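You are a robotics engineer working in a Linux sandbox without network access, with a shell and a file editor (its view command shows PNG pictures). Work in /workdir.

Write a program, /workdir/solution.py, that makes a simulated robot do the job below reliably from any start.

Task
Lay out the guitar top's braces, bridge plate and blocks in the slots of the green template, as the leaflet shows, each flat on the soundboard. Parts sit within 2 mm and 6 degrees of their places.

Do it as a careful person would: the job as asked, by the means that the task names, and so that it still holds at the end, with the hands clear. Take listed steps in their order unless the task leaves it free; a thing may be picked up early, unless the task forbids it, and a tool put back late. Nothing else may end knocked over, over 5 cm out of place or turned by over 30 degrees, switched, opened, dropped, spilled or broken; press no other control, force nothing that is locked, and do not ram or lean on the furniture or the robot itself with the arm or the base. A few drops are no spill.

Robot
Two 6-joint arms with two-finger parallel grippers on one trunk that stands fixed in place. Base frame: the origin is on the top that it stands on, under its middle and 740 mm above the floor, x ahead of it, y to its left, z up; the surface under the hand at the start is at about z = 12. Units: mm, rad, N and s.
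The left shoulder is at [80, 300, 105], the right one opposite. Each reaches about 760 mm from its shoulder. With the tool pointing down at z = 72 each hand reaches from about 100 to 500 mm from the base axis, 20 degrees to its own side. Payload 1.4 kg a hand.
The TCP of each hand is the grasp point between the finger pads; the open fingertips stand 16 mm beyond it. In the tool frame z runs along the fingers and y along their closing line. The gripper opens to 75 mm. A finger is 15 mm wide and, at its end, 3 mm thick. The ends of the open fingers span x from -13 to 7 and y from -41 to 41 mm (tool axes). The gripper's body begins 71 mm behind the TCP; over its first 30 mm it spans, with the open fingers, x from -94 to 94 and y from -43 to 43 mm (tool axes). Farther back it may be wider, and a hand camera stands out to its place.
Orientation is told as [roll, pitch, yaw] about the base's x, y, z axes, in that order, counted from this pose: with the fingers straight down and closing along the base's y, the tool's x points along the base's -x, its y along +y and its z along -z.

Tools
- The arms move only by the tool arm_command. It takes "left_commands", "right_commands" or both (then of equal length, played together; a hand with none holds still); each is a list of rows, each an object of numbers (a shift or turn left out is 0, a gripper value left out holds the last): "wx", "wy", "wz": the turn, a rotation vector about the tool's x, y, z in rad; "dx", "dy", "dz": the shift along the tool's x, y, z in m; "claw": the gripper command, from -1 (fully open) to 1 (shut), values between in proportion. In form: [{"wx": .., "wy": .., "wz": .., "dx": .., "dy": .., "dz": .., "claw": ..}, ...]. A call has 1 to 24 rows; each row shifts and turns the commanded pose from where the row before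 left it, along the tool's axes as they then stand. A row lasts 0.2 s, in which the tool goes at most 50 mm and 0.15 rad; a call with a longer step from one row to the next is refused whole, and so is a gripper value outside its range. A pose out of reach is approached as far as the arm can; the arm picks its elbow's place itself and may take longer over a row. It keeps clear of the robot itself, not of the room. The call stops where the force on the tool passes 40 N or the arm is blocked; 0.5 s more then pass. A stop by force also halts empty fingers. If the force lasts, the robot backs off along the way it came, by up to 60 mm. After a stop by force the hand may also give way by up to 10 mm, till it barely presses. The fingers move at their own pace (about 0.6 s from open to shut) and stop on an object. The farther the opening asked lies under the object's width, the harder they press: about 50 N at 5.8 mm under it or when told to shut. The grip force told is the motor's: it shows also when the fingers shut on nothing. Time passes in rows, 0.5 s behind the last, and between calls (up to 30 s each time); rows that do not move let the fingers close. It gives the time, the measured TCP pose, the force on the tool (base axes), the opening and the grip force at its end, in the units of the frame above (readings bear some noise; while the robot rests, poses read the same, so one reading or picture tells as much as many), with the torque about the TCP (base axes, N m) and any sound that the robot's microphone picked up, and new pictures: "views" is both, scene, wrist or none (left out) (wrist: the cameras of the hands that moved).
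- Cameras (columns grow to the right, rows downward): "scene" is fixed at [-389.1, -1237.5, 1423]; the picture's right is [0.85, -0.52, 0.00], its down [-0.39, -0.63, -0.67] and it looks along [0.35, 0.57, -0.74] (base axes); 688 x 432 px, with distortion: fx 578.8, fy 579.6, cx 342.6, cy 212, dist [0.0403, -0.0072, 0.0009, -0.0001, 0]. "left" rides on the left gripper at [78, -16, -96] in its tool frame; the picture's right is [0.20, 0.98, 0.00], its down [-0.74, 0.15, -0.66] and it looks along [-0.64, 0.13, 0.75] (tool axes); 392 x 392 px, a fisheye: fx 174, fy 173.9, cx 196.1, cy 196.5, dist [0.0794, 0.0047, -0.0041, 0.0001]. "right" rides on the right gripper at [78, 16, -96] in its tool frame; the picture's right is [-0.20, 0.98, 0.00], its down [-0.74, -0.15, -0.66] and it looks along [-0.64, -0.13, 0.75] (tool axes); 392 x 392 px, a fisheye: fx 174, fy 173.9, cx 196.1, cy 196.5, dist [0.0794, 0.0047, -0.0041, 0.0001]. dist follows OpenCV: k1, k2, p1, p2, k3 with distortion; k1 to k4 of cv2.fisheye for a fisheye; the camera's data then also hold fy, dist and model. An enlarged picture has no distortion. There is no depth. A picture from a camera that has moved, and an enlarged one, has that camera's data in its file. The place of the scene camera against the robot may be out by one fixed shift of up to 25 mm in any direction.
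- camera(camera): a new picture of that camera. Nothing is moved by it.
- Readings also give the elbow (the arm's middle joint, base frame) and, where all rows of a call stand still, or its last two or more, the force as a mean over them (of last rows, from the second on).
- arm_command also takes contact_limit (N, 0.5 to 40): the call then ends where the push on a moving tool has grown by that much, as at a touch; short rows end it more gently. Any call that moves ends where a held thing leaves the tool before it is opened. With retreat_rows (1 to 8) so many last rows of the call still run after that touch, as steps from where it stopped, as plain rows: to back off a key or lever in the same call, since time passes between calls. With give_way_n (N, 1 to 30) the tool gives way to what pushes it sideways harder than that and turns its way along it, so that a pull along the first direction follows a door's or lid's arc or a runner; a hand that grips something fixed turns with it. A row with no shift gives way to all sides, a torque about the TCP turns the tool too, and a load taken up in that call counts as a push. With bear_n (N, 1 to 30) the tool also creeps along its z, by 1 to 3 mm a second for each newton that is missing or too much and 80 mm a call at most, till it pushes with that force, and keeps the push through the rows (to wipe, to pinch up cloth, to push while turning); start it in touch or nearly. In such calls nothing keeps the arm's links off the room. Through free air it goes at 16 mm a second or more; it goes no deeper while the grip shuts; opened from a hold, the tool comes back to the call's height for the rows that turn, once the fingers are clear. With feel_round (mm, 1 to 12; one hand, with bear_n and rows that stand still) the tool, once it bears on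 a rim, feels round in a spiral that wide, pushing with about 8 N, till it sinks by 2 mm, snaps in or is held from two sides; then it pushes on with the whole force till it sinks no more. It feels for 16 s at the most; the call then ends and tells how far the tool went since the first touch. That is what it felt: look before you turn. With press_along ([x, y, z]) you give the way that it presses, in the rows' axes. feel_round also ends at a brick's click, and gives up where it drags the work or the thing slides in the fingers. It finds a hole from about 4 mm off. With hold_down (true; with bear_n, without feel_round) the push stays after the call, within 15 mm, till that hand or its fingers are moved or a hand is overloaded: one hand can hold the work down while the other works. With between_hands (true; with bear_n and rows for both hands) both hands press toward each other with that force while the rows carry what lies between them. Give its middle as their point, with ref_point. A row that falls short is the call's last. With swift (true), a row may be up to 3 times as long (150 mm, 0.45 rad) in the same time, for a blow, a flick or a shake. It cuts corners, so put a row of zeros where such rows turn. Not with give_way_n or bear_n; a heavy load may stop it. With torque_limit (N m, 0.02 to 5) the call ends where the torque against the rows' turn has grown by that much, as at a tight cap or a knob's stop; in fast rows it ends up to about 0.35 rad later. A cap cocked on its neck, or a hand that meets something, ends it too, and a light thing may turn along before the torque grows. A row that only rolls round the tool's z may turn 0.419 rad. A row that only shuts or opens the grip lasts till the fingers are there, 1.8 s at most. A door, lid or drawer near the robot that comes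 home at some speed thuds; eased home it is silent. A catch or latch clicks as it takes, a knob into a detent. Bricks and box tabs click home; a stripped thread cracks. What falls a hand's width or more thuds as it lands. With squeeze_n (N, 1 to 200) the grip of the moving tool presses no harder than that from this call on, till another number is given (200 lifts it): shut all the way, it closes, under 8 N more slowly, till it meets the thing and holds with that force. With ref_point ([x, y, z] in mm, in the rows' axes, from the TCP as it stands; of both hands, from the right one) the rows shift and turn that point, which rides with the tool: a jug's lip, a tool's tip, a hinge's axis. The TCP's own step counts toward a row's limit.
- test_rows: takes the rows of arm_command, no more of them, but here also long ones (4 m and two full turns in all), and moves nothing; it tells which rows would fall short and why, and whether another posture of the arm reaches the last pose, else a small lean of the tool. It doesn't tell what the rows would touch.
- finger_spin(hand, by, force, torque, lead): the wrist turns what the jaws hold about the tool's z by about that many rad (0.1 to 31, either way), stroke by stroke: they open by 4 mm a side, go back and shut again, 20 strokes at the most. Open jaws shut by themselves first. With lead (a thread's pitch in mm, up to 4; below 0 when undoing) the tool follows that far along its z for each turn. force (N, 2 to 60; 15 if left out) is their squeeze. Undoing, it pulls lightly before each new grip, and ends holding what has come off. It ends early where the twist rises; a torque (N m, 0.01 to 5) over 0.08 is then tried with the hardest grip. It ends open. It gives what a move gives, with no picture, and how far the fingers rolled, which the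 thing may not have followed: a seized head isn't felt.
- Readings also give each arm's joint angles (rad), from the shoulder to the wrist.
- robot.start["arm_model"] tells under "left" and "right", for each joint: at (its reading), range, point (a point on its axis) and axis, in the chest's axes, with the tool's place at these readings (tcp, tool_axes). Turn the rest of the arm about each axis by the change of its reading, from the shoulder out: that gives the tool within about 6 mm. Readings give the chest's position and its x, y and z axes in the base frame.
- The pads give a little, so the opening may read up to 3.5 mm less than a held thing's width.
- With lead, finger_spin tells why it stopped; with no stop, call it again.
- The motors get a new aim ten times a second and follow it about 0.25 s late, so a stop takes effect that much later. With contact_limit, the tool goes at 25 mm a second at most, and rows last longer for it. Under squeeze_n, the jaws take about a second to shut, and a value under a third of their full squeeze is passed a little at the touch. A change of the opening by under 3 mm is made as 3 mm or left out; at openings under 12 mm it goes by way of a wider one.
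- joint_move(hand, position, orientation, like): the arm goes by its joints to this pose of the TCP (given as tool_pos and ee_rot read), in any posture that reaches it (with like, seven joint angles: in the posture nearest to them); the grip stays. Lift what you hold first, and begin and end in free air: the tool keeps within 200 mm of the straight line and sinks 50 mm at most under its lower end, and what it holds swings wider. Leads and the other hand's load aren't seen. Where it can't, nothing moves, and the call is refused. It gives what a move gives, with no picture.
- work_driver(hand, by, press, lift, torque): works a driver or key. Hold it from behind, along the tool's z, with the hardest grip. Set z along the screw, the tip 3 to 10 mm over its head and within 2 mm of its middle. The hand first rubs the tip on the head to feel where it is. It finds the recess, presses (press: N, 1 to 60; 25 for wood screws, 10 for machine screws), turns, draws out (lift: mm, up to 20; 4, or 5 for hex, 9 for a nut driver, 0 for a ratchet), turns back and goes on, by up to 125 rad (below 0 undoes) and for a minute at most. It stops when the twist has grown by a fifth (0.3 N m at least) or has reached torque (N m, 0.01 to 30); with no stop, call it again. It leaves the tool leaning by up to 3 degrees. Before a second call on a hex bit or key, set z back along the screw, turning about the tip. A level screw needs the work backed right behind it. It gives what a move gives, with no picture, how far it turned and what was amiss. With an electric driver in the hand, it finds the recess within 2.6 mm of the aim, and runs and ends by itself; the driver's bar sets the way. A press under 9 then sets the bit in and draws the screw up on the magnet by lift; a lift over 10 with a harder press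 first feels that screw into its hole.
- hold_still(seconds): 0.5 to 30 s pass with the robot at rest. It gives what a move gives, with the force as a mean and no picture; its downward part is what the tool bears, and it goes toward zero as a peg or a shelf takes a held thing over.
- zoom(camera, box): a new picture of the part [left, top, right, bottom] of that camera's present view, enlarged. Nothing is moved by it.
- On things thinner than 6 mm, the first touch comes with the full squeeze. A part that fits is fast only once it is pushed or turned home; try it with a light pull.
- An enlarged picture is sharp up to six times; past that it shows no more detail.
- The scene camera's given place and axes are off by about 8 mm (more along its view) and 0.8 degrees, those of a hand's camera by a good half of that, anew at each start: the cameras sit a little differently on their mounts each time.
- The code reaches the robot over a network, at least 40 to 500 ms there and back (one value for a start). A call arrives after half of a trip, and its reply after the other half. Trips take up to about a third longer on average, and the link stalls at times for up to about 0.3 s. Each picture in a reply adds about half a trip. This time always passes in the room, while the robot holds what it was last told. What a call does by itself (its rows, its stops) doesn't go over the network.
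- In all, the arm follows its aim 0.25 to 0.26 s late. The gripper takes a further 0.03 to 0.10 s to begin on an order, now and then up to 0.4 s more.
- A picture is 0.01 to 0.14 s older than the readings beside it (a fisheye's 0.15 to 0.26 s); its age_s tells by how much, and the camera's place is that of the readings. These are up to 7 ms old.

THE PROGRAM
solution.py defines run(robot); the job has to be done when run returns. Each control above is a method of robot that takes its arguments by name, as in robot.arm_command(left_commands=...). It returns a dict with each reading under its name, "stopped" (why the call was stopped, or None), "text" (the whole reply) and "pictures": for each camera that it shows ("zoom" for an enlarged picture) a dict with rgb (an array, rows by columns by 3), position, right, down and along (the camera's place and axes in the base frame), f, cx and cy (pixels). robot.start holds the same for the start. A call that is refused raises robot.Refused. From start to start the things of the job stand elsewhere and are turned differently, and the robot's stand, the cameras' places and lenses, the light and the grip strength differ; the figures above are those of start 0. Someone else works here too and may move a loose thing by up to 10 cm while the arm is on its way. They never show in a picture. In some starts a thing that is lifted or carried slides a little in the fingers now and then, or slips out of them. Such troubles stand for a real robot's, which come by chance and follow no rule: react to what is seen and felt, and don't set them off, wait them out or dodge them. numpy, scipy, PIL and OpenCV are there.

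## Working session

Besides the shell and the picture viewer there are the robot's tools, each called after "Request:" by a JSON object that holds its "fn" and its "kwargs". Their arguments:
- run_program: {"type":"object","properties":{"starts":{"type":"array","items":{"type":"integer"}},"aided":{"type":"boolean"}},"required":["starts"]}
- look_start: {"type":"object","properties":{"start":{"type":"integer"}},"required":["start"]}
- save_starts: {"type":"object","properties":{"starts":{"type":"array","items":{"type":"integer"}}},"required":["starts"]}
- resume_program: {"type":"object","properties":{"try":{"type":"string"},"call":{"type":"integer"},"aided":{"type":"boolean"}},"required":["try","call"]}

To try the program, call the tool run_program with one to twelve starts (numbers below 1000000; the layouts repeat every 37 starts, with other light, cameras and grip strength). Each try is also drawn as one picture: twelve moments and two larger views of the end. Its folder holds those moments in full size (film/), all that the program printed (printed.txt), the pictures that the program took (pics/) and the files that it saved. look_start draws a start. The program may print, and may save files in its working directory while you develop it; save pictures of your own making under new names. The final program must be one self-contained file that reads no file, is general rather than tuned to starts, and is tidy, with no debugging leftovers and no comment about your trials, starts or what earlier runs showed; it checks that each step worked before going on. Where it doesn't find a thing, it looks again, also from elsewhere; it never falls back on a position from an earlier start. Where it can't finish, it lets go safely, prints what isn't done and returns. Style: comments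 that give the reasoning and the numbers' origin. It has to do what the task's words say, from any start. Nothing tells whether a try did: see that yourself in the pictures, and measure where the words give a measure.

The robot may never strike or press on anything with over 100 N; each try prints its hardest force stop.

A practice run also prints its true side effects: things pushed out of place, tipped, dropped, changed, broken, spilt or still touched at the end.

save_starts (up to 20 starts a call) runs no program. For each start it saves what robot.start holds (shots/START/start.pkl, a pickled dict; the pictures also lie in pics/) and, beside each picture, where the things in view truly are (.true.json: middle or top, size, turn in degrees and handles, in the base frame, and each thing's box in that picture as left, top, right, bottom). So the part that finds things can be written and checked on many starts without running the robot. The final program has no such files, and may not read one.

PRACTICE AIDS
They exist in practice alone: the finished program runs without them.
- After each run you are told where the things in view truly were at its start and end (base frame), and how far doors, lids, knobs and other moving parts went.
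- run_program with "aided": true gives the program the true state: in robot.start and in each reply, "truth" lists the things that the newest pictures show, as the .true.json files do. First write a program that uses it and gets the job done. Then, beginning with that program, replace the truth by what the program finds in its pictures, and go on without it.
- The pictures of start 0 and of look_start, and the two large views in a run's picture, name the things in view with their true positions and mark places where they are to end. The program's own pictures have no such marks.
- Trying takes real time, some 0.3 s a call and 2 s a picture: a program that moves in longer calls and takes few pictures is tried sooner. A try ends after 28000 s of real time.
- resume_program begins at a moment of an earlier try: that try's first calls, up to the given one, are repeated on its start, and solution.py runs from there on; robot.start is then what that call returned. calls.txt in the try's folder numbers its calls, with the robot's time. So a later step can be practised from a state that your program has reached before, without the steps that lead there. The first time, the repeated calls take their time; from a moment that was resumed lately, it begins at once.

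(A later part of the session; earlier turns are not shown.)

```bash
cd /workdir && cat src/35* src/40*
```

```text
# ----------------------------------------------------------------------------------------------
# Seeing the wooden parts
# ----------------------------------------------------------------------------------------------

BLEACHED = 235  # in strong light pale wood is this bright and loses its colour


def tint(rgb):
    """A hue that neither shade nor the bench's grain changes: pale wood lies some 0.07 over the
    bench's, red wood 0.15 or more under it, the template far over it."""
    return np.log(rgb + 5) @ np.array([-0.65, 1, -0.35], np.float32)


def warmth(rgb):
    """About 0.3 on the bench and on pale wood, 0 on grey things."""
    return np.log(rgb + 5) @ np.array([1, 0, -1], np.float32)


def wood_masks(view):
    """How much each pixel looks like pale wood, red wood and bare bench (0 to 1)."""
    rgb = cv2.GaussianBlur(view.rgb, (0, 0), 0.8 if view.lens else 1.3)
    hue, warm, clear = tint(rgb), warmth(rgb), view.clear_pixels(2)
    bench = clear & (warm > 0.15) & (abs(hue + 0.035) < 0.055)
    usual_hue, usual_warmth = (np.median(hue[bench]), np.median(warm[bench])) if bench.mean() > 0.1 else (-0.04, 0.3)
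    hue, grey = hue - usual_hue, (warm < usual_warmth - 0.17) & (rgb[..., 1] < BLEACHED)
    pale = np.clip((hue - 0.02) / 0.03, 0, 1) * ~grey * (greenness(rgb) < 0.05)
    red = np.clip((-hue - 0.05) / 0.05, 0, 1)
    return {"pale": (pale * clear).astype(np.float32), "red": (red * clear).astype(np.float32),
            "bench": ((1 - pale) * (1 - red) * (clear & ~grey & (hue < 0.05))).astype(np.float32)}


class Silhouette:
    """The outline of a part, less what the given solids hide."""

    def __init__(self, shape, solids=()):
        self.shape, self.solids = shape, solids

    def edges(self, view, pose):
        points, ways, outward = self.shape.contour(place(inverse(pose), view.eye))
        use = view.shows(place(pose, points), self.solids)
        return points[use], ways[use], outward[use]

    def judge(self, profiles, inner, outer):
        change = slope_of(profiles)
        slope = np.hypot(change.mean(-1), 3 * (change[..., 1] - change[..., 0]))
        step = tint(inner) - tint(outer)
        if self.shape.wood == "red":
            return slope, (tint(inner) - warmth(inner) / 5 < -0.14) & (step < -0.05)
        wooden = (abs(tint(inner) - 0.05) < 0.085) & ((warmth(inner) > 0.03) | (inner[..., 1] > BLEACHED)) & (slope > 0.6)
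        apart = (step > 0.025) | (step < -0.08) | (warmth(inner) - warmth(outer) > 0.12)
        return slope, wooden * np.where(apart, 1, 0.15 * (outer[..., 1] < 0.8 * inner[..., 1]))

    def match(self, view, mask, poses, reach, every=1):
        """For each pose, the share of the outline that has wood `reach` mm inside and none outside."""
        use, outward = self.shape.rim(place_each(inverse(poses), view.eye[None])[:, 0])
        use, outward, points = use[:, ::every], outward[:, ::every], self.shape.edge_points[::every]
        inner, outer = (sample(mask, view.project(place_each(poses, points + way * outward))) for way in (-reach, reach))
        return (use * inner * (1 - outer)).sum(1) / use.sum(1)

    def search(self, view, mask, poses, spread, random):
        """Improve the best of the poses by ever smaller random steps."""
        for scale, reach in ((1, 3), (0.5, 2.5), (0.25, 1.5), (0.12, 1), (0, 0.7)):
            pixels_per_mm = view.focal[0] / norm(poses[0, :3, 3] - view.eye)
            soft = cv2.GaussianBlur(mask, (0, 0), 0.6 * reach * pixels_per_mm)
            best = poses[np.argsort(-self.match(view, soft, poses, reach, 2))[:5]]
            poses = np.array([*best, *(pose @ from_twist(twist) for pose in best
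                                       for twist in random.normal(size=(30, 6)) * spread * scale)])
        return poses[0]


class Patch:
    """A patch of wood colour in a view, laid out on the level of what lies on the floor there."""

    def __init__(self, view, wood, pixels, floor):
        self.wood, self.eye, self.floor = wood, view.eye, floor
        self.points = view.on_level(pixels[::len(pixels) // 400 + 1], floor + (7 if wood == "pale" else 20))
        self.middle = self.points.mean(0)
        self.distance = norm(self.middle - self.eye)
        self.area = len(pixels) * (self.distance / view.focal[0]) ** 2

    def gap(self, other):
        """How far most of this patch lies from another of the same wood."""
        return np.median(norm(self.points[::4, None] - other.points[::4]).min(1)) if self.wood == other.wood else np.inf

    def ends(self, random):
        """The ends of its longest straight stretch: two parts that touch make one patch."""
        a, b = self.points[random.integers(len(self.points), size=(2, 80))]
        near = norm(np.cross(self.points[:, None] - a, unit(b - a))) < (11 if self.wood == "pale" else 40)
        points = self.points[near[:, (near.sum(0) * (norm(b - a) > 5)).argmax()]]
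        way = np.linalg.svd(points - points.mean(0), full_matrices=False)[2][0]
        along = (points - points.mean(0)) @ way
        return points.mean(0) + np.outer([along.min(), along.max()], way)


def patches_in(view, wood, where, floors):
    """The patches in a mask that are of a size to be a part. `floors` has the floor's height for each pixel."""
    count, labels, stats, _ = cv2.connectedComponentsWithStats(where.astype(np.uint8))
    patches = [Patch(view, wood, np.argwhere(labels == label)[:, ::-1], floors[labels == label].mean())
               for label in range(1, count) if stats[label, cv2.CC_STAT_AREA] >= 8]
    return [patch for patch in patches if (120 if wood == "pale" else 500) < patch.area < 25000]


def usual_rests(shape):
    """How a part mostly lies: as a rotation, a height over the floor, and a doubt of that height, of roll and of pitch."""
    if shape.thin:
        doubt = (2, 0.4, 0.02) if shape is FLAT_BRACE else (2, 0.005, 0.005)  # the brace may lean on its stand
        return [(np.eye(4), lift, doubt) for lift in (0, STAND_HEIGHT)]
    return [(stance.pose @ shift(*shape.middle), 0, (2, 0.005, 0.005)) for stance in shape.stances
            if stance.up.sum() > 0 and stance is shape.stances_at(stance.pose)[0]]


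def odd_rests(shape):
    """The same for a part that has fallen across or against other things."""
    if shape.height > LOW_THINGS:
        return [(rotation, 5, (4, 0.25, 0.25)) for rotation, _, _ in usual_rests(shape) * 3]
    return [(turn(0, roll), 5, (4, 0.25, 10 / shape.length)) for roll in np.radians([0, 0, 30, 60, 90, 90, 120, 150, 180])]


def recognise(view, mask, patch, shapes, solids, random):
    """Which of the shapes may make a patch in an enlarged view: pairs of a shape and its fit, best first."""
    a, b = patch.ends(random)
    shapes = [shape for shape in shapes if shape.wood == patch.wood
              and (shape.wood == "red" or abs(norm(b - a) - shape.length) < 12 + 0.1 * shape.length + patch.floor)]
    count, found = 300, []
    for rests in (usual_rests, odd_rests):
        for shape in shapes:
            outline = Silhouette(shape, solids)
            for rotation, lift, (sway, roll, pitch) in rests(shape):
                rotation = frame(rotation[:3, :3], (0, 0, 0))
                yaws = np.arctan2(*(b - a)[1::-1]) + np.pi * np.arange(count) + random.normal(0, 4 / shape.length, count)
                if shape.height > LOW_THINGS:
                    yaws = random.uniform(0, np.pi, count)
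                heights = random.normal(patch.floor + lift + abs(rotation[2, :3]) @ shape.size / 2, sway, (count, 1))
                middles = view.eye + ((a + b) / 2 - view.eye) * (view.eye[2] - heights) / (view.eye[2] - a[2])
                poses = (flat_pose(*random.normal(middles, (3, 3, 0)).T, yaws) @ turn(1, random.normal(0, pitch, count))
                         @ turn(0, random.normal(0, roll, count)) @ rotation @ shift(*-shape.middle))
                spread = (np.array([(2.5, 2.5, sway), (roll / 2, pitch / 2, 4 / shape.length)]) @ abs(rotation[:3, :3])).ravel()
                start = outline.search(view, mask, poses, spread, random)
                fit = fit_edges(outline, [view], start, (4, 2, 1.2, 0.8, 0.5), 2 * spread + 0.005)
                if fit.count > 20:
                    found.append((shape, fit))
        found.sort(key=lambda entry: entry[1].error + 0.45 * (1 - abs(entry[1].pose[2, 2])))  # upright is likelier
        if found and found[0][1].share > 0.8:
            break
    log('recognise', patch.wood, patch.middle.round(), round(norm(b - a)), [(s.name, round(float(f.error), 2), round(float(f.share), 2), pp(f.pose)[2:5].tolist()) for s, f in found[:3]])  #DEV
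    keep('recognise', view, patch.points, patch.wood, [(s, f.pose) for s, f in found[:1]], mask.astype(np.float16), patch.floor, solids)  #DEV
    return [(shape, fit) for shape, fit in found if fit.share > 0.55]


def notch_signs(view, pose):
    """How much a cross brace's look changes where a notch may be: (top, foot) by (at -x, at +x)."""
    side = np.sign(place(inverse(pose), view.eye)[1]) * LOWER_CROSS.width / 2
    steps = np.arange(-14, 14.1, 0.5)
    signs = np.zeros((2, 2))
    top = [(y, LOWER_CROSS.height) for y in (-2, 0, 2)] if pose[2, 2] > 0.7 else [(side, z) for z in (10, 11.5, 13)]
    for row, lines in enumerate((top, [(side, z) for z in (3, 4.5, 6)])):
        for column, x in enumerate((NOTCH_X, -NOTCH_X)):
            rgb = sample(view.rgb, view.project(place(pose, [[(x + step, y, z) for step in steps] for y, z in lines]))).mean(0)
            looks = gaussian_filter1d(np.c_[np.log(rgb[:, 1] + 5), 3 * tint(rgb)], 2, axis=0)
            change = norm(looks - np.median(looks[abs(steps) > 8], 0))
            signs[row, column] = np.percentile(change[abs(steps) < 6], 75) - change[abs(steps) > 8].mean()
    return signs


# ----------------------------------------------------------------------------------------------
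# An arm: its moves, its camera and its calibration
# ----------------------------------------------------------------------------------------------

class Setback(Exception):
    """A step did not work; whoever catches this looks at things anew."""


class Arm:
    """`q`, `goal` and `aim` are joint angles as read, as wanted and as commanded."""

    FULL_OPENING = 75.0
    FOLDED = np.array([0, -0.55, 1.35, 1.68, 0, 0])  # the hand 300 mm up and within 240 mm of the foot
    ROW_UNITS = np.array([1000, 1000, 1000, 1, 1, 1])
    FRICTION = np.array([1.5, 2.5, 2, 9, 9, 8]) / 1000  # how far each joint stops short of its aim

    def __init__(self, robot, side):
        start = robot.start
        self.robot, self.side = robot, side
        chest = frame(np.transpose(start["chest axes"]), start["chest position"])
        self.linkage = Linkage(start["arm_model"][side], chest)
        self.zero, self.stand = np.zeros(6), np.eye(4)  # the errors of the joints' zeros and of the foot
        self.part = self.grip = None  # what it holds, and that part's pose in the tool's frame
        self.note(start)
        self.aim = self.goal = self.q
        self.first_picture = start["pictures"][side]
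        self.mount = self.finger_mount = inverse(self.linkage.tool(self.q)) @ View(self.first_picture).pose

    def folded(self, azimuth=1.3, spin=0.0):
        """A folded posture, by default the one out of the other arm's way. Angles count toward its own side."""
        return self.FOLDED + np.sign(self.linkage.foot[1]) * np.array([azimuth, 0, 0, 0, 0, spin])

    def note(self, reply):
        read = frame(Rotation.from_euler("xyz", reply[f"{self.side}_ee_rot"]).as_matrix(), reply[f"{self.side}_tool_pos"])
        self.q = self.linkage.solve(read @ TOOL_DOWN)
        self.opening = reply[f"{self.side}_width"]
        self.force = np.array(reply.get(f"{self.side}_mean force", reply[f"{self.side}_ft_force"]))
        if self.part is not None:
            self.part.pose = self.tool @ self.grip

    def frames(self, q):
        """Where the links truly are at these readings."""
        return [self.stand @ pose for pose in self.linkage.frames(q + self.zero + self.linkage.sag(q))]

    @property
    def tool(self):
        return self.frames(self.q)[-1]

    def solve(self, tool):
        """The readings at which the tool truly has these poses."""
        q = self.linkage.solve(inverse(self.stand) @ tool) - self.zero
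        return q - self.linkage.sag(q - self.linkage.sag(q))

    def send(self, aims, opening=None, **options):
        """Play one row for each aim."""
        goal, self.goal = self.goal, self.aim  # as it has to be if this fails
        for first in range(0, len(aims), 24):
            rows, commanded = [], self.linkage.tool(self.aim)
            for pose in self.linkage.tool(np.array(aims[first:first + 24])):
                # The robot rounds a row to 0.1 mm and 0.1 mrad; the next row makes up for that.
                step = (to_twist(inverse(commanded) @ pose) / self.ROW_UNITS).round(4)
                commanded = commanded @ from_twist(step * self.ROW_UNITS)
                rows.append(dict(zip(("dx", "dy", "dz", "wx", "wy", "wz"), step.tolist())))
            if opening is not None:
                rows[0]["claw"] = float(np.clip(1 - 2 * opening / self.FULL_OPENING, -1, 1))
            try:
                reply = self.robot.arm_command(**{f"{self.side}_commands": rows}, **options)
            except self.robot.Refused as refusal:
                raise Setback(f"a move was refused: {refusal}")
            self.note(reply)
            keep('send', self.side, self.aim, self.linkage.solve(commanded), self.q, np.array(aims[first:first + 24]), self.force, reply['text'])  #DEV
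            stopped = reply["stopped"] or next((reply[key] for key in reply if "out of reach" in key), None)
            if not stopped and norm((self.linkage.tool(self.q) - commanded)[:3, 3]) > 20:
                stopped = "the hand is far from its aim"
            self.aim = self.goal = self.q if stopped else self.linkage.solve(commanded)
            if stopped:
                log('stop', stopped)  #DEV
                passed = norm(np.array(aims) - self.q).argmin()
                if "blocked" in str(stopped) and passed > 0:  # back off along the way it came
                    self.send(aims[passed - 1::-1][:3])
                    self.goal = self.aim
                raise Setback(f"the {self.side} arm was stopped: {stopped}")
        self.goal = goal

    def follow(self, postures, pace=35.0, rest=3):
        """Go through postures at up to `pace` mm a row, easing in and out, and come to rest."""
        if self.linkage.room(postures[-1]) < -0.01:
            raise Setback(f"the {self.side} arm does not reach that far")
        corners = np.array([self.goal, *postures])
        dense = np.vstack([corners[:1], *(np.linspace(a, b, 21)[1:] for a, b in zip(corners, corners[1:]))])
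        poses = self.linkage.tool(dense)
        steps = to_twist(inverse(poses[:-1]) @ poses[1:])
        effort = np.r_[0, np.cumsum(np.maximum(norm(steps[:, :3]) / pace, norm(steps[:, 3:]) / (0.025 + pace / 400)))]
        count = int(np.ceil(effort[-1])) + 2
        speeds = np.minimum(np.minimum(np.arange(1, count + 1), np.arange(count, 0, -1)), 3)
        marks = np.cumsum(speeds) / speeds.sum() * effort[-1]
        aims, lead = [], self.aim - self.goal
        for goal in np.transpose([np.interp(marks, effort, angles) for angles in dense.T]):
            # Each joint is aimed ahead by what its friction holds it back.
            lead = np.clip(lead + 10 * (goal - self.goal), -self.FRICTION, self.FRICTION)
            self.goal = goal
            aims.append(np.clip(goal + lead, self.linkage.low, self.linkage.high))
        self.send([*aims, *[aims[-1]] * rest])

    def settle(self):
        """Shake the friction out of the joints, which shows where the robot really aims.

        All rows are relative, so without this a small difference would never be made good.
        """
        self.send([self.goal + self.FRICTION * size for size in np.repeat([2.5, -2, 1.5, -1.1, 0.7, 0], 2)])
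        off = to_twist(inverse(self.linkage.tool(self.aim)) @ self.linkage.tool(self.q))
        log('settle', tw(from_twist(off)))  #DEV
        trust = 1 if norm(off * [1, 1, 1, 200, 200, 200]) > 2.5 else 0.5  # any call scatters by half a mm
        self.aim = self.goal = self.aim + trust * (self.q - self.aim)

    def glide(self, *tools, pace=12.0, rest=1):
        """Go through tool poses that lie near each other."""
        self.follow(self.solve(np.array(tools)), pace, rest)
        log('glide off', (self.tool - tools[-1])[:3, 3].round(1), 'dq', (1000 * (self.q - self.goal)).round(), 'F', self.force)  #DEV

    def reach(self, tool):
        """Glide to a pose, and edge the aim on till the height is right to half a mm."""
        self.glide(tool)
        for _ in range(5):
            off = (self.tool - tool)[2, 3]
            if abs(off) < 0.5:
                break
            self.send([self.aim + self.solve(shift(z=-0.8 * np.clip(off, -2, 2)) @ tool) - self.goal] * 2)

    def lift(self, tool):
        """Rise to a pose, or, if that is out of reach, about as high by leaning the upper arm back."""
        posture = self.solve(tool)
        if self.linkage.room(posture) < 0.02:
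            lever = norm(self.tool[:2, 3] - self.linkage.foot[:2])
            posture = self.goal - np.eye(6)[1] * min((tool - self.tool)[2, 3] / lever, 0.3)
        self.follow([np.clip(posture, self.linkage.low + 0.02, self.linkage.high - 0.02)], 12)

    def lower(self, tool, depth):
        """Come down to a pose and go on by steps till the hand lags and bears on something."""
        self.glide(tool, pace=6)
        free_force, free_lag = min(self.force[2], 3), min((self.tool - tool)[2, 3], 1)
        for sunk in np.arange(2, depth + 1.5, 1.5):
            self.glide(shift(z=-sunk) @ tool)
            lag = (self.tool - tool)[2, 3] + sunk
            if lag - free_lag > 1.3 and self.force[2] - free_force > 3:
                return True
            free_lag = min(free_lag, (lag + free_lag) / 2)
        return False

    def open_to(self, opening, squeeze=200):
        self.send([self.aim] * 3, opening, squeeze_n=squeeze)

    def look(self):
        return View(self.robot.camera(camera=self.side)["pictures"][self.side], self)

    def zoom(self, points, least=0.19):
        """An enlarged view of the points, at least so many rad to each side (0.19 is six times)."""
        lens = View(self.first_picture, self)

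        def window(points):
            local = place(inverse(lens.pose), points)
            plane = local[:, :2] / np.maximum(local[:, 2:], 0.05 * norm(local)[:, None])
            return np.array([plane.min(0), plane.max(0)])

        # The picture spans the box's corners without the fisheye's bend, so work back from that span.
        low, high = np.clip(window(points), -1.9, 1.9)
        middle = (low + high) / 2
        wanted = middle + np.array([[-1], [1]]) * np.clip(0.55 * max(high - low), least * np.hypot(1, norm(middle)), 1.3)
        centre = lens.project(place(lens.pose, (*middle, 1)))
        box = least_squares(lambda box: (window(lens.eye + lens.rays(box[[[0, 1], [0, 3], [2, 1], [2, 3]]])) - wanted).ravel(),
                            np.clip(np.r_[centre - 8, centre + 8], 1, lens.size[0] - 1), bounds=(0, lens.size[0])).x
        log('box', box, wanted.ravel())  #DEV
        return View(self.robot.zoom(camera=self.side, box=box.tolist())["pictures"]["zoom"], self)

    def find_mount(self):
        """See where the camera truly sits by looking at the fingers at three openings."""
        views = []
        for opening in (self.FULL_OPENING, 40, 10):
            self.open_to(opening)
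            views.append(self.zoom(place(self.tool, [(7, y, z) for y in (-42, 42) for z in (20, -10)])))
        fit = Fingers().fit(views)
        log('mount', self.side, fit.share, tw(inverse(views[0].tool) @ fit.pose))  #DEV
        if fit.share > 0.7:
            self.mount = self.finger_mount = inverse(fit.pose) @ views[0].pose
        return fit.share > 0.7


class Calibration:
    """The errors of both arms and the template's pose, from sightings of the template and the bench."""

    # How large an arm's errors may well be: joint zeros, the pose of its foot, its camera's mount.
    SPREAD = np.array([0.02, 0.012, 0.012, 0.04, 0.04, 0.04, 8, 4, 2, 0.01, 0.025, 0.001, 0.2, 0.2, 0.2, 0.006, 0.006, 0.006])

    def __init__(self, arms, template_pose):
        self.arms, self.template_pose = arms, template_pose
        self.sightings = {arm.side: [] for arm in arms}
        self.levels = {arm.side: [] for arm in arms}
        self.values = np.r_[template_pose[:3, 3], yaw_of(template_pose), np.zeros(len(self.SPREAD) * len(arms))]

    def add(self, view, fit):
        camera = inverse(fit.pose) @ view.pose
        # The fit's uncertainty, carried over to the camera, plus the arm's own play (1 mm, 4 mrad).
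        back = camera[:3, :3].T
        carry = np.block([[back, back @ np.cross(camera[:3, 3], np.eye(3))], [np.zeros((3, 3)), back]])
        spread = carry @ inverse(fit.information) @ carry.T + np.diag([1] * 3 + [0.004 ** 2] * 3)
        self.sightings[view.side].append((view.q, camera, inverse(np.linalg.cholesky(spread))))

    def add_level(self, arm, point, doubt):
        """Note that a point, as the arm now sees or feels it, lies on the bench."""
        self.levels[arm.side].append((arm.q, place(inverse(arm.tool), [point]), doubt))

    @staticmethod
    def unpack(arm, errors):
        foot = shift(*arm.linkage.foot)
        return errors[:6], foot @ from_twist(errors[6:12]) @ inverse(foot), from_twist(errors[12:]) @ arm.finger_mount

    def misfit(self, values):
        template = flat_pose(*values[:4])
        misfits = [[(values[2] - TEMPLATE_HEIGHT) / 0.3]]
        for arm, errors in zip(self.arms, values[4:].reshape(len(self.arms), -1)):
            zero, stand, mount = self.unpack(arm, errors)
            misfits.append(errors / self.SPREAD)
            if self.sightings[arm.side]:
                q, cameras, weights = map(np.array, zip(*self.sightings[arm.side]))
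                tools = stand @ arm.linkage.tool(q + zero + arm.linkage.sag(q))
                misfits.append((weights @ to_twist(inverse(template @ cameras) @ tools @ mount)[..., None]).ravel())
            if self.levels[arm.side]:
                q, points, doubts = map(np.array, zip(*self.levels[arm.side]))
                tools = stand @ arm.linkage.tool(q + zero + arm.linkage.sag(q))
                misfits.append(place_each(tools, points)[:, 0, 2] / doubts)
        return np.concatenate(misfits)

    def solve(self):
        self.values = least_squares(self.misfit, self.values, loss="soft_l1", f_scale=2, x_scale="jac", max_nfev=15).x
        self.template_pose = flat_pose(*self.values[:4])
        for arm, errors in zip(self.arms, self.values[4:].reshape(len(self.arms), -1)):
            arm.zero, arm.stand, arm.mount = self.unpack(arm, errors)
```

```bash
cd /workdir && cat src/50* src/55*
```

```text
# ----------------------------------------------------------------------------------------------
# Free space, and ways through it
# ----------------------------------------------------------------------------------------------

# Balls (tool x, y, z, radius) that cover the gripper with its camera, and a finger from its pad out.
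HAND_BALLS = np.array([(x, y, -72, 20) for x in (-78, -44, -10) for y in (-28, 0, 28)]
                      + [(-44, 0, -110, 45), (-44, 0, -166, 50), (45, 0, -100, 20), (84, 14, -104, 22), (84, -14, -104, 22)])
FINGER_BALLS = np.array([(x, radius, z, radius) for z, back, radius in
                         ((14.4, -3.5, 1.6), (8, -10, 2.2), (0, -18, 3), (-14, -33, 4.2), (-28, -55, 7.5), (-45, -80, 11))
                         for x in np.linspace(back, FINGERTIP_X[1] - radius, 3)])
WRIST_MOTOR = np.array([60.0, 0.0, -66.0])  # its middle, in the frame of the forearm's end


def hand_balls(opening):
    finger = FINGER_BALLS + [0, opening / 2, 0, 0]
    return np.vstack([HAND_BALLS, finger, finger * [1, -1, 1, 1]])


def ground_mask(view, doubt=0.0):
    """The pixels that show the bench, the template, or something small with bench all round it.

    Those within `doubt` (rad) of anything else are left out.
    """
    rgb, clear = cv2.GaussianBlur(view.rgb, (0, 0), 0.8), view.clear_pixels(3)
    warm = (rgb[..., :2].max(-1) + 8) / (rgb[..., 2] + 8) > 1.18  # wall, floor and paper stay under 1.1
    mask = ((warm | (greenness(rgb) > 0.08) & (rgb[..., 1] > rgb[..., 2])) & clear).astype(np.uint8)
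    outlines = cv2.findContours(cv2.erode(mask, None), cv2.RETR_EXTERNAL, cv2.CHAIN_APPROX_SIMPLE)[0]
    # Drawings on the leaflets have these colours too, but make small patches.
    large = [outline for outline in outlines if cv2.contourArea(outline) > 0.08 * mask.size]
    mask = cv2.dilate(cv2.drawContours(np.zeros_like(mask), large, -1, 1, cv2.FILLED), None) > 0
    return mask & (distance_transform_edt(mask | ~clear) > doubt * view.focal[0])


class Space:
    """What the arms must keep clear of: the robot, the parts, and all that was not seen to be free.

    A line of sight that ends on the bench runs through free air, and nothing hangs over the bench.
    So each cell of a plan keeps the lowest height at which such a line has crossed it.
    """

    CELL, LAYER = 10.0, 20.0
    CORNER = np.array([-300.0, -1150.0, 0.0])
    FOLD_RADIUS, FOLD_HEIGHT = 265.0, 240.0  # the room round and over its foot that a folded arm takes

    def __init__(self, arms):
        self.arms, self.parts = arms, []
        self.cells = self.CORNER + self.CELL * np.stack([*np.mgrid[:126, :231], np.zeros((126, 231))], -1)
        self.levels = np.arange(0, 641, self.LAYER)
        self.random = np.random.default_rng(0)
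        self.forget()

    def forget(self):
        self.free_from = np.full(self.cells.shape[:2], np.inf)
        for arm in self.arms:
            self.free_from[norm(self.cells - arm.linkage.foot) < self.FOLD_RADIUS] = self.FOLD_HEIGHT
        # The robot's base has its own model, and behind it there is only the open room.
        self.free_from[(self.distance_to_base(self.cells) < 40) | (self.cells[..., 0] < 0)] = 0
        self.distances = None

    def carve(self, view, doubt=0.0):
        mask = ground_mask(view, doubt).astype(np.float32)
        for z in self.levels[self.levels < view.eye[2] - 30]:
            points = self.cells + z * UP
            steep = norm(points - view.eye) < 2.6 * (view.eye[2] - z)  # flat lines magnify any error
            self.free_from[(self.free_from > z) & steep & (sample(mask, view.project(points)) > 0.9)] = z
        self.distances = None

    def distance_to_unseen(self, points):
        if self.distances is None:
            free = self.levels >= np.where(self.free_from > 40, self.free_from, 0)[..., None]
            self.distances = distance_transform_edt(free, (self.CELL, self.CELL, self.LAYER)) - self.CELL / 2
        index = (points - self.CORNER) / (self.CELL, self.CELL, self.LAYER)
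        return map_coordinates(self.distances, np.moveaxis(index, -1, 0), order=1, mode="nearest")

    def distance_to_base(self, points):
        """From the mast, and from the arms' feet with their plates (sizes from pictures)."""
        distances = [box_distance(points, np.eye(4), (-300, -45, 0), (45, 45, 900))]
        for foot in (arm.linkage.foot for arm in self.arms):
            distances += [segment_distance(points, foot, foot + 105 * UP) - 66,
                          box_distance(points, shift(*foot), (-37, -101, 0), (37, 101, 22))]
        return np.minimum.reduce(distances)

    def distance_to_robot(self, points, moving):
        """From the base and from the other arm, which is always folded away first."""
        distance = self.distance_to_base(points)
        for arm in self.arms:
            if arm is not moving:
                links = arm.frames(arm.folded())[1:]
                joints = [pose[:3, 3] for pose in (*links, links[-1] @ arm.mount)]
                for a, b in zip(joints, joints[1:]):
                    distance = np.minimum(distance, segment_distance(points, a, b) - 85)
        return distance

    def distance_to_parts(self, points, but=None):
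        distance = np.full(points.shape[:-1], 1e3)
        for part in self.parts:
            if part is not but:
                half = part.shape.size / 2
                distance = np.minimum(distance, box_distance(points, part.pose, half * [-1, -1, 0], half * [1, 1, 2]))
        return distance

    def clearance(self, arm, postures, opening, part=None, grip=None, floor=LOW_THINGS):
        """For each posture, the least gap between the arm, with its load, and anything else.

        Without a floor, the low things on the bench are left out.
        """
        _, shoulder, elbow, forearm, _, tool = arm.frames(postures)
        motor = place_each(forearm, WRIST_MOTOR[None])
        shoulder, elbow, forearm = (pose[:, None, :3, 3] for pose in (shoulder, elbow, forearm))
        balls = hand_balls(opening)
        points, radii = place_each(tool, balls[:, :3]), balls[:, 3]
        if grip is not None:
            load = place_each(tool @ grip, part.shape.outline)
            points, radii = np.concatenate([points, load], 1), np.r_[radii, np.zeros(load.shape[1])]
        own = (segment_distance(points, shoulder, elbow) - 50 - radii).min(1)
        links = elbow + (forearm - elbow) * np.linspace(0, 1, 5)[:, None]
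        points, radii = np.concatenate([points, links, motor], 1), np.r_[radii, 45, 45, 45, 45, 50, 48]
        gaps = np.minimum(self.distance_to_unseen(points), self.distance_to_robot(points, arm))
        if floor is not None:
            gaps = np.minimum.reduce([gaps, self.distance_to_parts(points, part), points[..., 2] - floor])
        return np.minimum(own, (gaps - radii).min(1))

    def route(self, arm, goal, floor=LOW_THINGS):
        """Postures that lead to the goal: the shortest free way through a net of random ones."""
        def clearance(postures):
            return self.clearance(arm, postures, arm.opening, arm.part, arm.grip, floor)

        ends = np.array([arm.q, goal])
        for count, scatter in ((0, 0), (200, 0.12), (500, 0.3), (1000, 0.6)):
            mixes = self.random.uniform(size=(count, 1)) + self.random.normal(0, scatter, (count, 4))[:, [0, 1, 1, 1, 2, 3]]
            nodes = ends[0] + np.clip(mixes, 0, 1) * (ends[1] - ends[0])
            nodes += self.random.normal(0, scatter, (count, 6)) * [0.3, 1, 1, 0.6, 0.3, 0.6]
            nodes = nodes[arm.linkage.room(nodes) > 0.06]
            nodes = np.vstack([ends, nodes])
            margins = np.minimum(clearance(nodes) - 1, 12)
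            usable = np.r_[0, 1, 2 + np.flatnonzero(margins[2:] == 12)[:70]]
            nodes, margins = nodes[usable], margins[usable]
            swing = norm((nodes[:, None] - nodes) * [450, 450, 350, 260, 200, 160])  # about the way in mm
            height = arm.linkage.tool(nodes)[:, 2, 3]
            cost = (swing + 20) * (1 + (height[:, None] + height) / (200 if arm.part else 2000))
            free = set()
            for _ in range(250):
                previous, way = dijkstra(cost, indices=1, return_predecessors=True)[1], [0]
                if previous[0] < 0:
                    break
                while way[-1] != 1:
                    a, b = way[-1], previous[way[-1]]
                    steps = int(swing[a, b] / 12) + 2
                    if (a, b) not in free:
                        if (clearance(np.linspace(nodes[a], nodes[b], steps)) < np.linspace(margins[a], margins[b], steps)).any():
                            cost[a, b] = cost[b, a] = np.inf
                            break
                        free.add((a, b))
                    way.append(b)
                else:
                    return nodes[way[1:]]
        raise Setback(f"no free way for the {arm.side} arm")

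    def viewpoints(self, arm, points, distance, toward, spin, floor):
        """Postures from which the camera sees the points from about that way and distance, best first."""
        count = 3000
        ways = unit(toward + self.random.normal(size=(count, 3)) * self.random.uniform(0, 0.6, (count, 1)))
        spans = distance * np.exp(self.random.normal(0.1, 0.3, count))
        # The gripper and the lens leave a window of 0.35 by 0.8 rad to each side, 0.1 rad off the tool's z.
        eyes = (shift(*(points.mean(0) + ways * spans[:, None]).T) @ turn(2, np.arctan2(ways[:, 1], ways[:, 0]))
                @ turn(1, np.arccos(ways[:, 2])) @ turn(2, self.random.uniform(-np.pi, np.pi, count)) @ TOOL_DOWN)
        postures = arm.solve(eyes @ turn(1, 0.1) @ shift(*-arm.mount[:3, 3]))
        outside = (abs(unit(place_each(inverse(eyes), points))[..., :2]) - (0.3, 0.6)).max((1, 2)).clip(0)
        cost = 3 * norm(ways - toward) + 3 * abs(np.log(spans / distance)) + 0.25 * norm(postures - arm.q) + 30 * outside
        if spin is not None:
            cost += abs(postures[:, 5] - spin)
        postures = postures[np.argsort(cost)]
        postures = postures[arm.linkage.room(postures) > 0.06]
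        return postures[self.clearance(arm, postures, arm.opening, floor=floor) > 15]


# ----------------------------------------------------------------------------------------------
# Grasps
# ----------------------------------------------------------------------------------------------

GRASP = np.dtype([("tool", float, (4, 4)),  # the tool's pose in the part's frame before the fingers shut
                  ("grip", float, (4, 4)),  # the part's pose in the tool's frame after that
                  ("stance", object), ("opening", float),
                  ("tips", float),  # the fingertips' height over the part's underside
                  ("pitch", float),  # how far the hand leans toward its camera's side
                  ("square", bool),  # whether both pads meet the part flat
                  ("cost", float)])


def best_first(grasps):
    return grasps[np.argsort(grasps["cost"], kind="stable")].view(np.recarray)


@functools.cache
def grasps_of(stance, fine):
    """Ways to take a part that lies in a stance, best first.

    The fine ones are square and leave free what goes into the slot. The others go deeper and reach
    farther: the hand may roll over the part or stand askew to it, and the squeeze turns it straight.
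    """
    shape, length, width = stance.shape, stance.length, stance.width
    corners = place(stance.pose, shape.corners)
    flank = corners[abs(corners[:, 1]) > width / 2 - 0.1]  # the corners of the faces that the pads meet
    top = flank[:, 2].max()
    low, tall = top < 9, top > LOW_THINGS
    span = max(0, length / 2 - 30) * (0.6 if fine else 0.8)
    pitches = np.arange(-8, 9, 4) if fine and shape.thin else np.arange(-20 if fine else -30, 56, 5)
    rolls = [0] if fine else [-6, 0, 6] if width > top else np.arange(-40, 41, 8)
    skews = [0] if fine or width > 16 else np.arange(-50, 51, 10)
    flip, offset, pitch, roll, skew = (values.ravel() for values in np.meshgrid(
        (0, np.pi), np.unique(np.linspace(-span, span, 13 if fine else 5)), *map(np.radians, (pitches, rolls, skews))))
    tips = top - 25 if tall else min(top / 2, 6.5) if fine else 0.0
    overlap = top - tips - 3
    gap = (width * np.cos(roll) + overlap * abs(np.sin(roll))) / np.cos(skew) + 2 * overlap * abs(np.tan(skew))
    opening = np.minimum(gap + np.where((roll == 0) | tall, 13, 6), Arm.FULL_OPENING)
    # The middle between the fingertips lies over the lowest corner of a tip by this much:
    height = tips + 6 * abs(np.sin(pitch)) * np.cos(roll) + (not tall) * (opening / 2 + 3) * abs(np.sin(roll))
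    over = top - height
    lead = 4 * np.tanh(3 * pitch) * (length < 9)  # a very short flank is met with the tip's lower corner
    hand = TOOL_DOWN @ shift(-lead) @ turn(1, -pitch) @ shift(-np.mean(FINGERTIP_X), 0, -FINGERTIP_Z)
    depth = over * np.cos(roll) - (width - over * abs(np.tan(roll))) / 2 * abs(np.sin(roll))
    held = inverse(stance.pose) @ shift(flank[:, 0].mean()) @ turn(2, flip) @ shift(offset)
    grasps = np.recarray(len(flip), GRASP)
    grasps.tool = held @ turn(2, skew) @ shift(0, over / 2 * np.tan(roll), height) @ turn(0, roll) @ hand
    grasps.grip = inverse(held @ shift(z=top - depth) @ hand)
    grasps.stance, grasps.opening, grasps.tips, grasps.pitch = stance, opening, tips, pitch
    grasps.square = (roll == 0) & (skew == 0)
    # The camera should see the end that points its way; its view ends 0.36 rad off the tool's z.
    end = place_each(grasps.grip @ turn(2, flip), np.array([[-length / 2, 0, 0]]))[:, 0] - (78, 0, -96)
    unseen = np.maximum(np.arctan2(end[:, 0], end[:, 2]) - 0.33, 0)
    grasps.cost = (3 * pitch ** 2 + (offset / 50) ** 2 + 30 * fine * unseen + (width > 35)
                   + 150 / np.clip(top - 6, 0.5, 16) * roll ** 2 + length / 15 * skew ** 2)
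    along = offset * np.cos(flip)
    sunk = np.interp(length / 2 - abs(along), (0, shape.taper + 1e-6), (top - TOE_HEIGHT, 0)) * (stance is shape.stances[0])
    usable = (gap < 68) & (depth + 4 * abs(np.sin(pitch)) - sunk > (1.5 if low else 3.5))
    if shape.notch:
        usable &= abs(along - NOTCH_X) > 17
    return best_first(grasps[usable])
```

```bash
cd /workdir && cat src/60*
```

```text
# ----------------------------------------------------------------------------------------------
# Getting to know the bench
# ----------------------------------------------------------------------------------------------

class Part:
    def __init__(self, shape, pose):
        self.shape, self.pose = shape, pose
        self.slot = None  # once it was seen to sit in one
        self.laid = False  # whether the robot has laid it on the bare bench

    @property
    def solid(self):
        return moved_planes(self.shape.planes, self.pose)

    @property
    def corners(self):
        return place(self.pose, self.shape.corners)

    @property
    def lowest(self):
        return self.corners[:, 2].min()

    @property
    def middle(self):
        return place(self.pose, self.shape.middle)


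class Survey:
    """Moves the arms about, and finds the template and the parts with the hands' cameras."""

    OVER_BLOCKS = 85.0
    SLANTS = (0.6, -0.5, 0.0)  # of the first, second and third close look at a patch

    def __init__(self, robot):
        self.robot = robot
        self.arms = [Arm(robot, side) for side in ("left", "right")]
        self.space = Space(self.arms)
        self.parts = self.space.parts
        self.template = Template()
        self.calibration = None
        self.random = self.space.random
        self.patches = []  # of wood colour, not yet explained
        self.examined = []  # patches that showed no missing part, once for each close look
        self.bare = np.zeros(self.space.cells.shape[:2], bool)  # cells seen to be empty bench
        self.seen_from = np.full(self.bare.shape, np.inf)  # the least distance from which each was seen

    def park(self, arm):
        if norm(arm.q - arm.folded()) > 0.2:
            arm.follow(self.space.route(arm, arm.folded()), rest=0)

    def travel(self, arm, posture, floor=LOW_THINGS):
        """Take an arm to a posture by a free way, with the other one folded away."""
        for other in self.arms:
            if other is not arm:
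                self.park(other)
        arm.follow(self.space.route(arm, posture, floor), 25 if arm.part else 35)
        if norm((arm.tool - arm.frames(posture)[-1])[:3, 3]) > 5:
            arm.settle()
            arm.follow([posture])

    def look_at(self, arm, points, distance, toward=UP, spin=None):
        for posture in self.space.viewpoints(arm, np.atleast_2d(points), distance, toward, spin, self.OVER_BLOCKS)[:3]:
            with contextlib.suppress(Setback):
                return self.travel(arm, posture, self.OVER_BLOCKS)
        raise Setback("no place to look from")

    def begin(self):
        """Fold the arms, look all round, and calibrate on the template."""
        for arm in self.arms:
            mounted = arm.find_mount()
            drawn_in = arm.FOLDED + arm.q * [1, 0, 0, 0, 0, 1]
            arm.follow([drawn_in, arm.folded()])
            if not mounted and not arm.find_mount():
                raise Setback(f"the {arm.side} camera does not show its fingers")
        sweep = []
        for arm in self.arms:
            for azimuth in np.linspace(1.5, -0.9, 5):
                arm.follow([arm.folded(azimuth, 1.5)])
                sweep.append((arm, arm.look()))
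                self.space.carve(sweep[-1][1], doubt=0.08)  # an uncalibrated hand is some degrees off
            arm.follow([arm.folded()], rest=0)
        scene = View(self.robot.camera(camera="scene")["pictures"]["scene"])
        for view in [scene, *sorted((view for _, view in sweep), key=lambda v: -(greenness(v.rgb) > 0.15).sum())[:3]]:
            if self.calibrate(self.template.search(view, (300, 0), 600, np.radians(np.arange(0, 360, 4)))[0]):
                break
        else:
            raise Setback("the template was not found")
        self.space.forget()
        for arm, view in sweep:
            view.anchor(arm)
            self.take_in(view)
            keep('sweep', view)  #DEV

    def calibrate(self, guess):
        """Sight the template with both arms from several sides. Tells whether it is where guessed."""
        self.calibration = Calibration(self.arms, guess)
        for arm in sorted(self.arms, key=lambda a: norm(a.linkage.foot - guess[:3, 3])):
            inward = unit(arm.linkage.foot - guess[:3, 3])
            for distance, slant, spin in ((350, 0.5, 0), (240, 0.3, 1.5), (300, 0.9, -1.5), (220, 0.3, 0)):
                pose = self.calibration.template_pose
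                with contextlib.suppress(Setback):
                    self.look_at(arm, place(pose, (20, 0, 0)), distance, unit(UP + slant * inward), spin)
                    view = arm.zoom(place(pose, self.template.points), least=0.5)
                    self.calibration.add(view, self.sight_template([view], 150))
                    self.calibration.solve()
            if not self.calibration.sightings[arm.side]:
                return False
        return True

    def sight_template(self, views, span=40):
        self.template.solids = [part.solid for part in self.parts]
        fit = self.template.find(views, self.calibration.template_pose, span)
        keep('sight', views, fit)  #DEV
        log('sight', views[0].side, fit.share, fit.count, tw(inverse(self.calibration.template_pose) @ fit.pose))  #DEV
        if fit.share < 0.6 or fit.count < 50:
            raise Setback("the template does not show")
        return fit

    def distance_to_board(self, points):
        return box_distance(points * [1, 1, 0] + 10 * UP, self.calibration.template_pose, *BOARD)

    def within_reach(self, points):
        return (np.min([norm(points - arm.linkage.foot) for arm in self.arms], 0) < 760) & (points[..., 0] > -30)

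    def solids(self, but=None):
        """What may hide a part: the other parts, the work board and the lower half of the template."""
        board = [(x, y, z) for x, y in itertools.product(*np.transpose(BOARD)[:2]) for z in (0, BOARD_HEIGHT)]
        sheet = [(x, y, z) for x, y in OUTLINE[::4] for z in (0, TEMPLATE_HEIGHT - 3)]
        under = self.calibration.template_pose @ shift(z=-TEMPLATE_HEIGHT)
        return ([part.solid for part in self.parts if part is not but]
                + [moved_planes(hull_planes(points), under) for points in (board, sheet)])

    def wood_on_bench(self, view, masks, where=True):
        ground = view.on_level(np.stack(np.meshgrid(*map(np.arange, view.size)), -1), BOARD_HEIGHT)
        return [patch for patch in patches_in(view, masks, where & (self.distance_to_board(ground) > 3))
                if self.within_reach(patch.middle) and np.median(self.distance_to_board(patch.points)) > 7]

    def take_in(self, view):
        """Note the free space, the bare bench and the wood that a wide view shows. Gives the wood's patches."""
        cells, masks = self.space.cells, wood_masks(view)
        self.space.carve(view)
        distances = norm(cells - view.eye)
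        better = (distances < np.minimum(2.2 * view.eye[2], np.maximum(self.seen_from, 330))) \
            & (sample(view.clear_pixels(10).astype(np.float32), view.project(cells)) > 0.9)
        around = np.array([(x, y, 0) for x in (-3.3, 0, 3.3) for y in (-3.3, 0, 3.3)])
        if better.any():
            self.bare[better] = sample(masks["bench"], view.project(cells[better][:, None] + around)).min(1) > 0.5
            self.seen_from[better] = distances[better]
        patches = self.wood_on_bench(view, masks, ground_mask(view))
        self.patches += patches
        return patches

    def explained(self, patch):
        return hidden(patch.eye, patch.points, [part.solid for part in self.parts], 6 + patch.distance / 40).mean() > 0.8

    def look_with_either(self, points, distance, toward=UP):
        """Look at points with the nearer empty hand, or else with the other. Gives the arm that does."""
        for arm in sorted(self.arms, key=lambda a: norm(a.linkage.foot - points.mean(0))):
            if arm.part is None:
                with contextlib.suppress(Setback):
                    self.look_at(arm, points, distance, toward)
                    return arm
        raise Setback("no place to look from")

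    def side_view(self, a, b, slant, lengthwise=0.0):
        """The way from which to see the top and the handier side and end of a part that lies from a to b."""
        inward = min((arm.linkage.foot - (a + b) / 2 for arm in self.arms), key=norm)
        inward *= np.sign(norm(inward) - 230)  # close to its foot an arm can only look from farther out
        across, along = (way * np.sign(dot(way, inward)) for way in (unit(np.cross(b - a, UP)), unit(b - a)))
        return unit(UP + slant * across + lengthwise * along)

    def same_patch(self, patch, others):
        """The one of the other patches that shows the same thing."""
        near = [other for other in others if patch.gap(other) < 30 and not self.explained(other)]
        if not near:
            raise Setback("the patch has gone")
        return min(near, key=patch.gap)

    def examine(self, patch, slant):
        """Look closely at a patch, and add the part that makes it to the known ones."""
        self.examined.append(patch)
        for spare in (0, 25, 50):  # step back while the patch runs out of the picture
            a, b = patch.ends(self.random)
            ends = np.array([a, b]) + np.outer((-spare, spare), unit(b - a))
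            arm = self.look_with_either(ends, 190 + 0.3 * norm(b - a) + spare, self.side_view(a, b, slant))
            wide = self.same_patch(patch, self.take_in(arm.look()))
            patch.points = wide.points
            view = arm.zoom(grown(wide.points, 12))
            if view.shows(grown(wide.ends(self.random), 6)).all():
                break
        masks, missing = wood_masks(view), self.missing()
        close = self.same_patch(wide, self.wood_on_bench(view, masks))
        shapes = dict.fromkeys(LOWER_CROSS if shape.notch else shape for shape in missing + [SPACER])
        found = recognise(view, masks[patch.wood], close, shapes, self.solids(), self.random)
        if found and found[0].notch:
            found = self.tell_cross_brace(arm, Part(*found))
        if found and found[0] is SPACER:
            self.examined += [patch] * len(self.SLANTS)
        elif found and found[0] in missing:
            part = Part(*found)
            self.parts.append(part)
            self.examined.pop()  # what is left of the patch is another thing
            if not part.shape.thin and part.lowest < 8:
                self.calibration.add_level(arm, part.middle * [1, 1, 0] + part.lowest * UP, 3)

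    def tell_cross_brace(self, arm, part):
        """Which cross brace lies there and in which pose, by its notch. One in its foot shows only from aslant."""
        places = place(part.pose, [(NOTCH_X, 0, 8), (-NOTCH_X, 0, 8)])
        for slant in (None, 0.9, -0.9):
            if slant:
                arm = self.look_with_either(places, 190, self.side_view(*places, slant))
            view = arm.zoom(grown(places, 20))
            seen = fit_edges(Silhouette(part.shape, self.solids()), [view], part.pose, (4, 2, 1), (0.1, 3, 1, 0.01, 0.01, 0.01))
            signs = notch_signs(view, seen.pose)
            log('notch', signs.ravel(), pp(seen.pose))  #DEV
            keep('notch', view, seen.pose)  #DEV
            second, first = np.sort(signs.ravel())[-2:]
            face, end = np.unravel_index(signs.argmax(), (2, 2))
            if first > max(0.08, 2.5 * second):
                return (LOWER_CROSS, UPPER_CROSS)[face], part.pose @ turn(2, np.pi * end)
        raise Setback("the notch of a cross brace does not show")

    def missing(self):
        shapes = [slot.shape for slot in SLOTS]
        for part in self.parts:
            shapes.remove(part.shape)
        return shapes

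    def search(self, shapes, near=None):
        """Look for missing parts of these shapes: twice at each patch of wood, where the bench was seen worst, at each patch again."""
        cells = self.space.cells
        for _ in range(80):
            woods = {shape.wood for shape in self.missing() if shape in shapes}
            self.patches = [patch for patch in self.patches if not self.explained(patch)]
            if not woods:
                break
            here = min((arm.tool[:3, 3] for arm in self.arms), key=lambda point: point[2]) if near is None else near
            looks = {patch: sum(patch.gap(other) < 15 or patch is other for other in self.examined)
                     for patch in self.patches if patch.wood in woods}
            fewest = min(looks.values(), default=len(self.SLANTS))
            on_bench = self.within_reach(cells) & (distance_transform_edt(~self.bare) < 6)
            poorly_seen = cv2.blur((on_bench & (self.seen_from > 380)).astype(np.float32), (15, 15)) * on_bench
            with contextlib.suppress(Setback):
                if fewest > 1 and poorly_seen.max() > 0.04:
                    target = cells.reshape(-1, 3)[(poorly_seen / (norm(cells - here) + 200)).argmax()]
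                    self.seen_from[(norm(cells - target) < 80) & (self.seen_from > 380)] = 380
                    log('explore', target)  #DEV
                    self.take_in(self.look_with_either(target[None], 260).look())
                elif fewest < len(self.SLANTS):
                    self.examine(min((patch for patch in looks if looks[patch] == fewest),
                                     key=lambda patch: norm(patch.middle - here) + patch.distance), self.SLANTS[fewest])
                else:
                    break
        self.calibration.solve()
```

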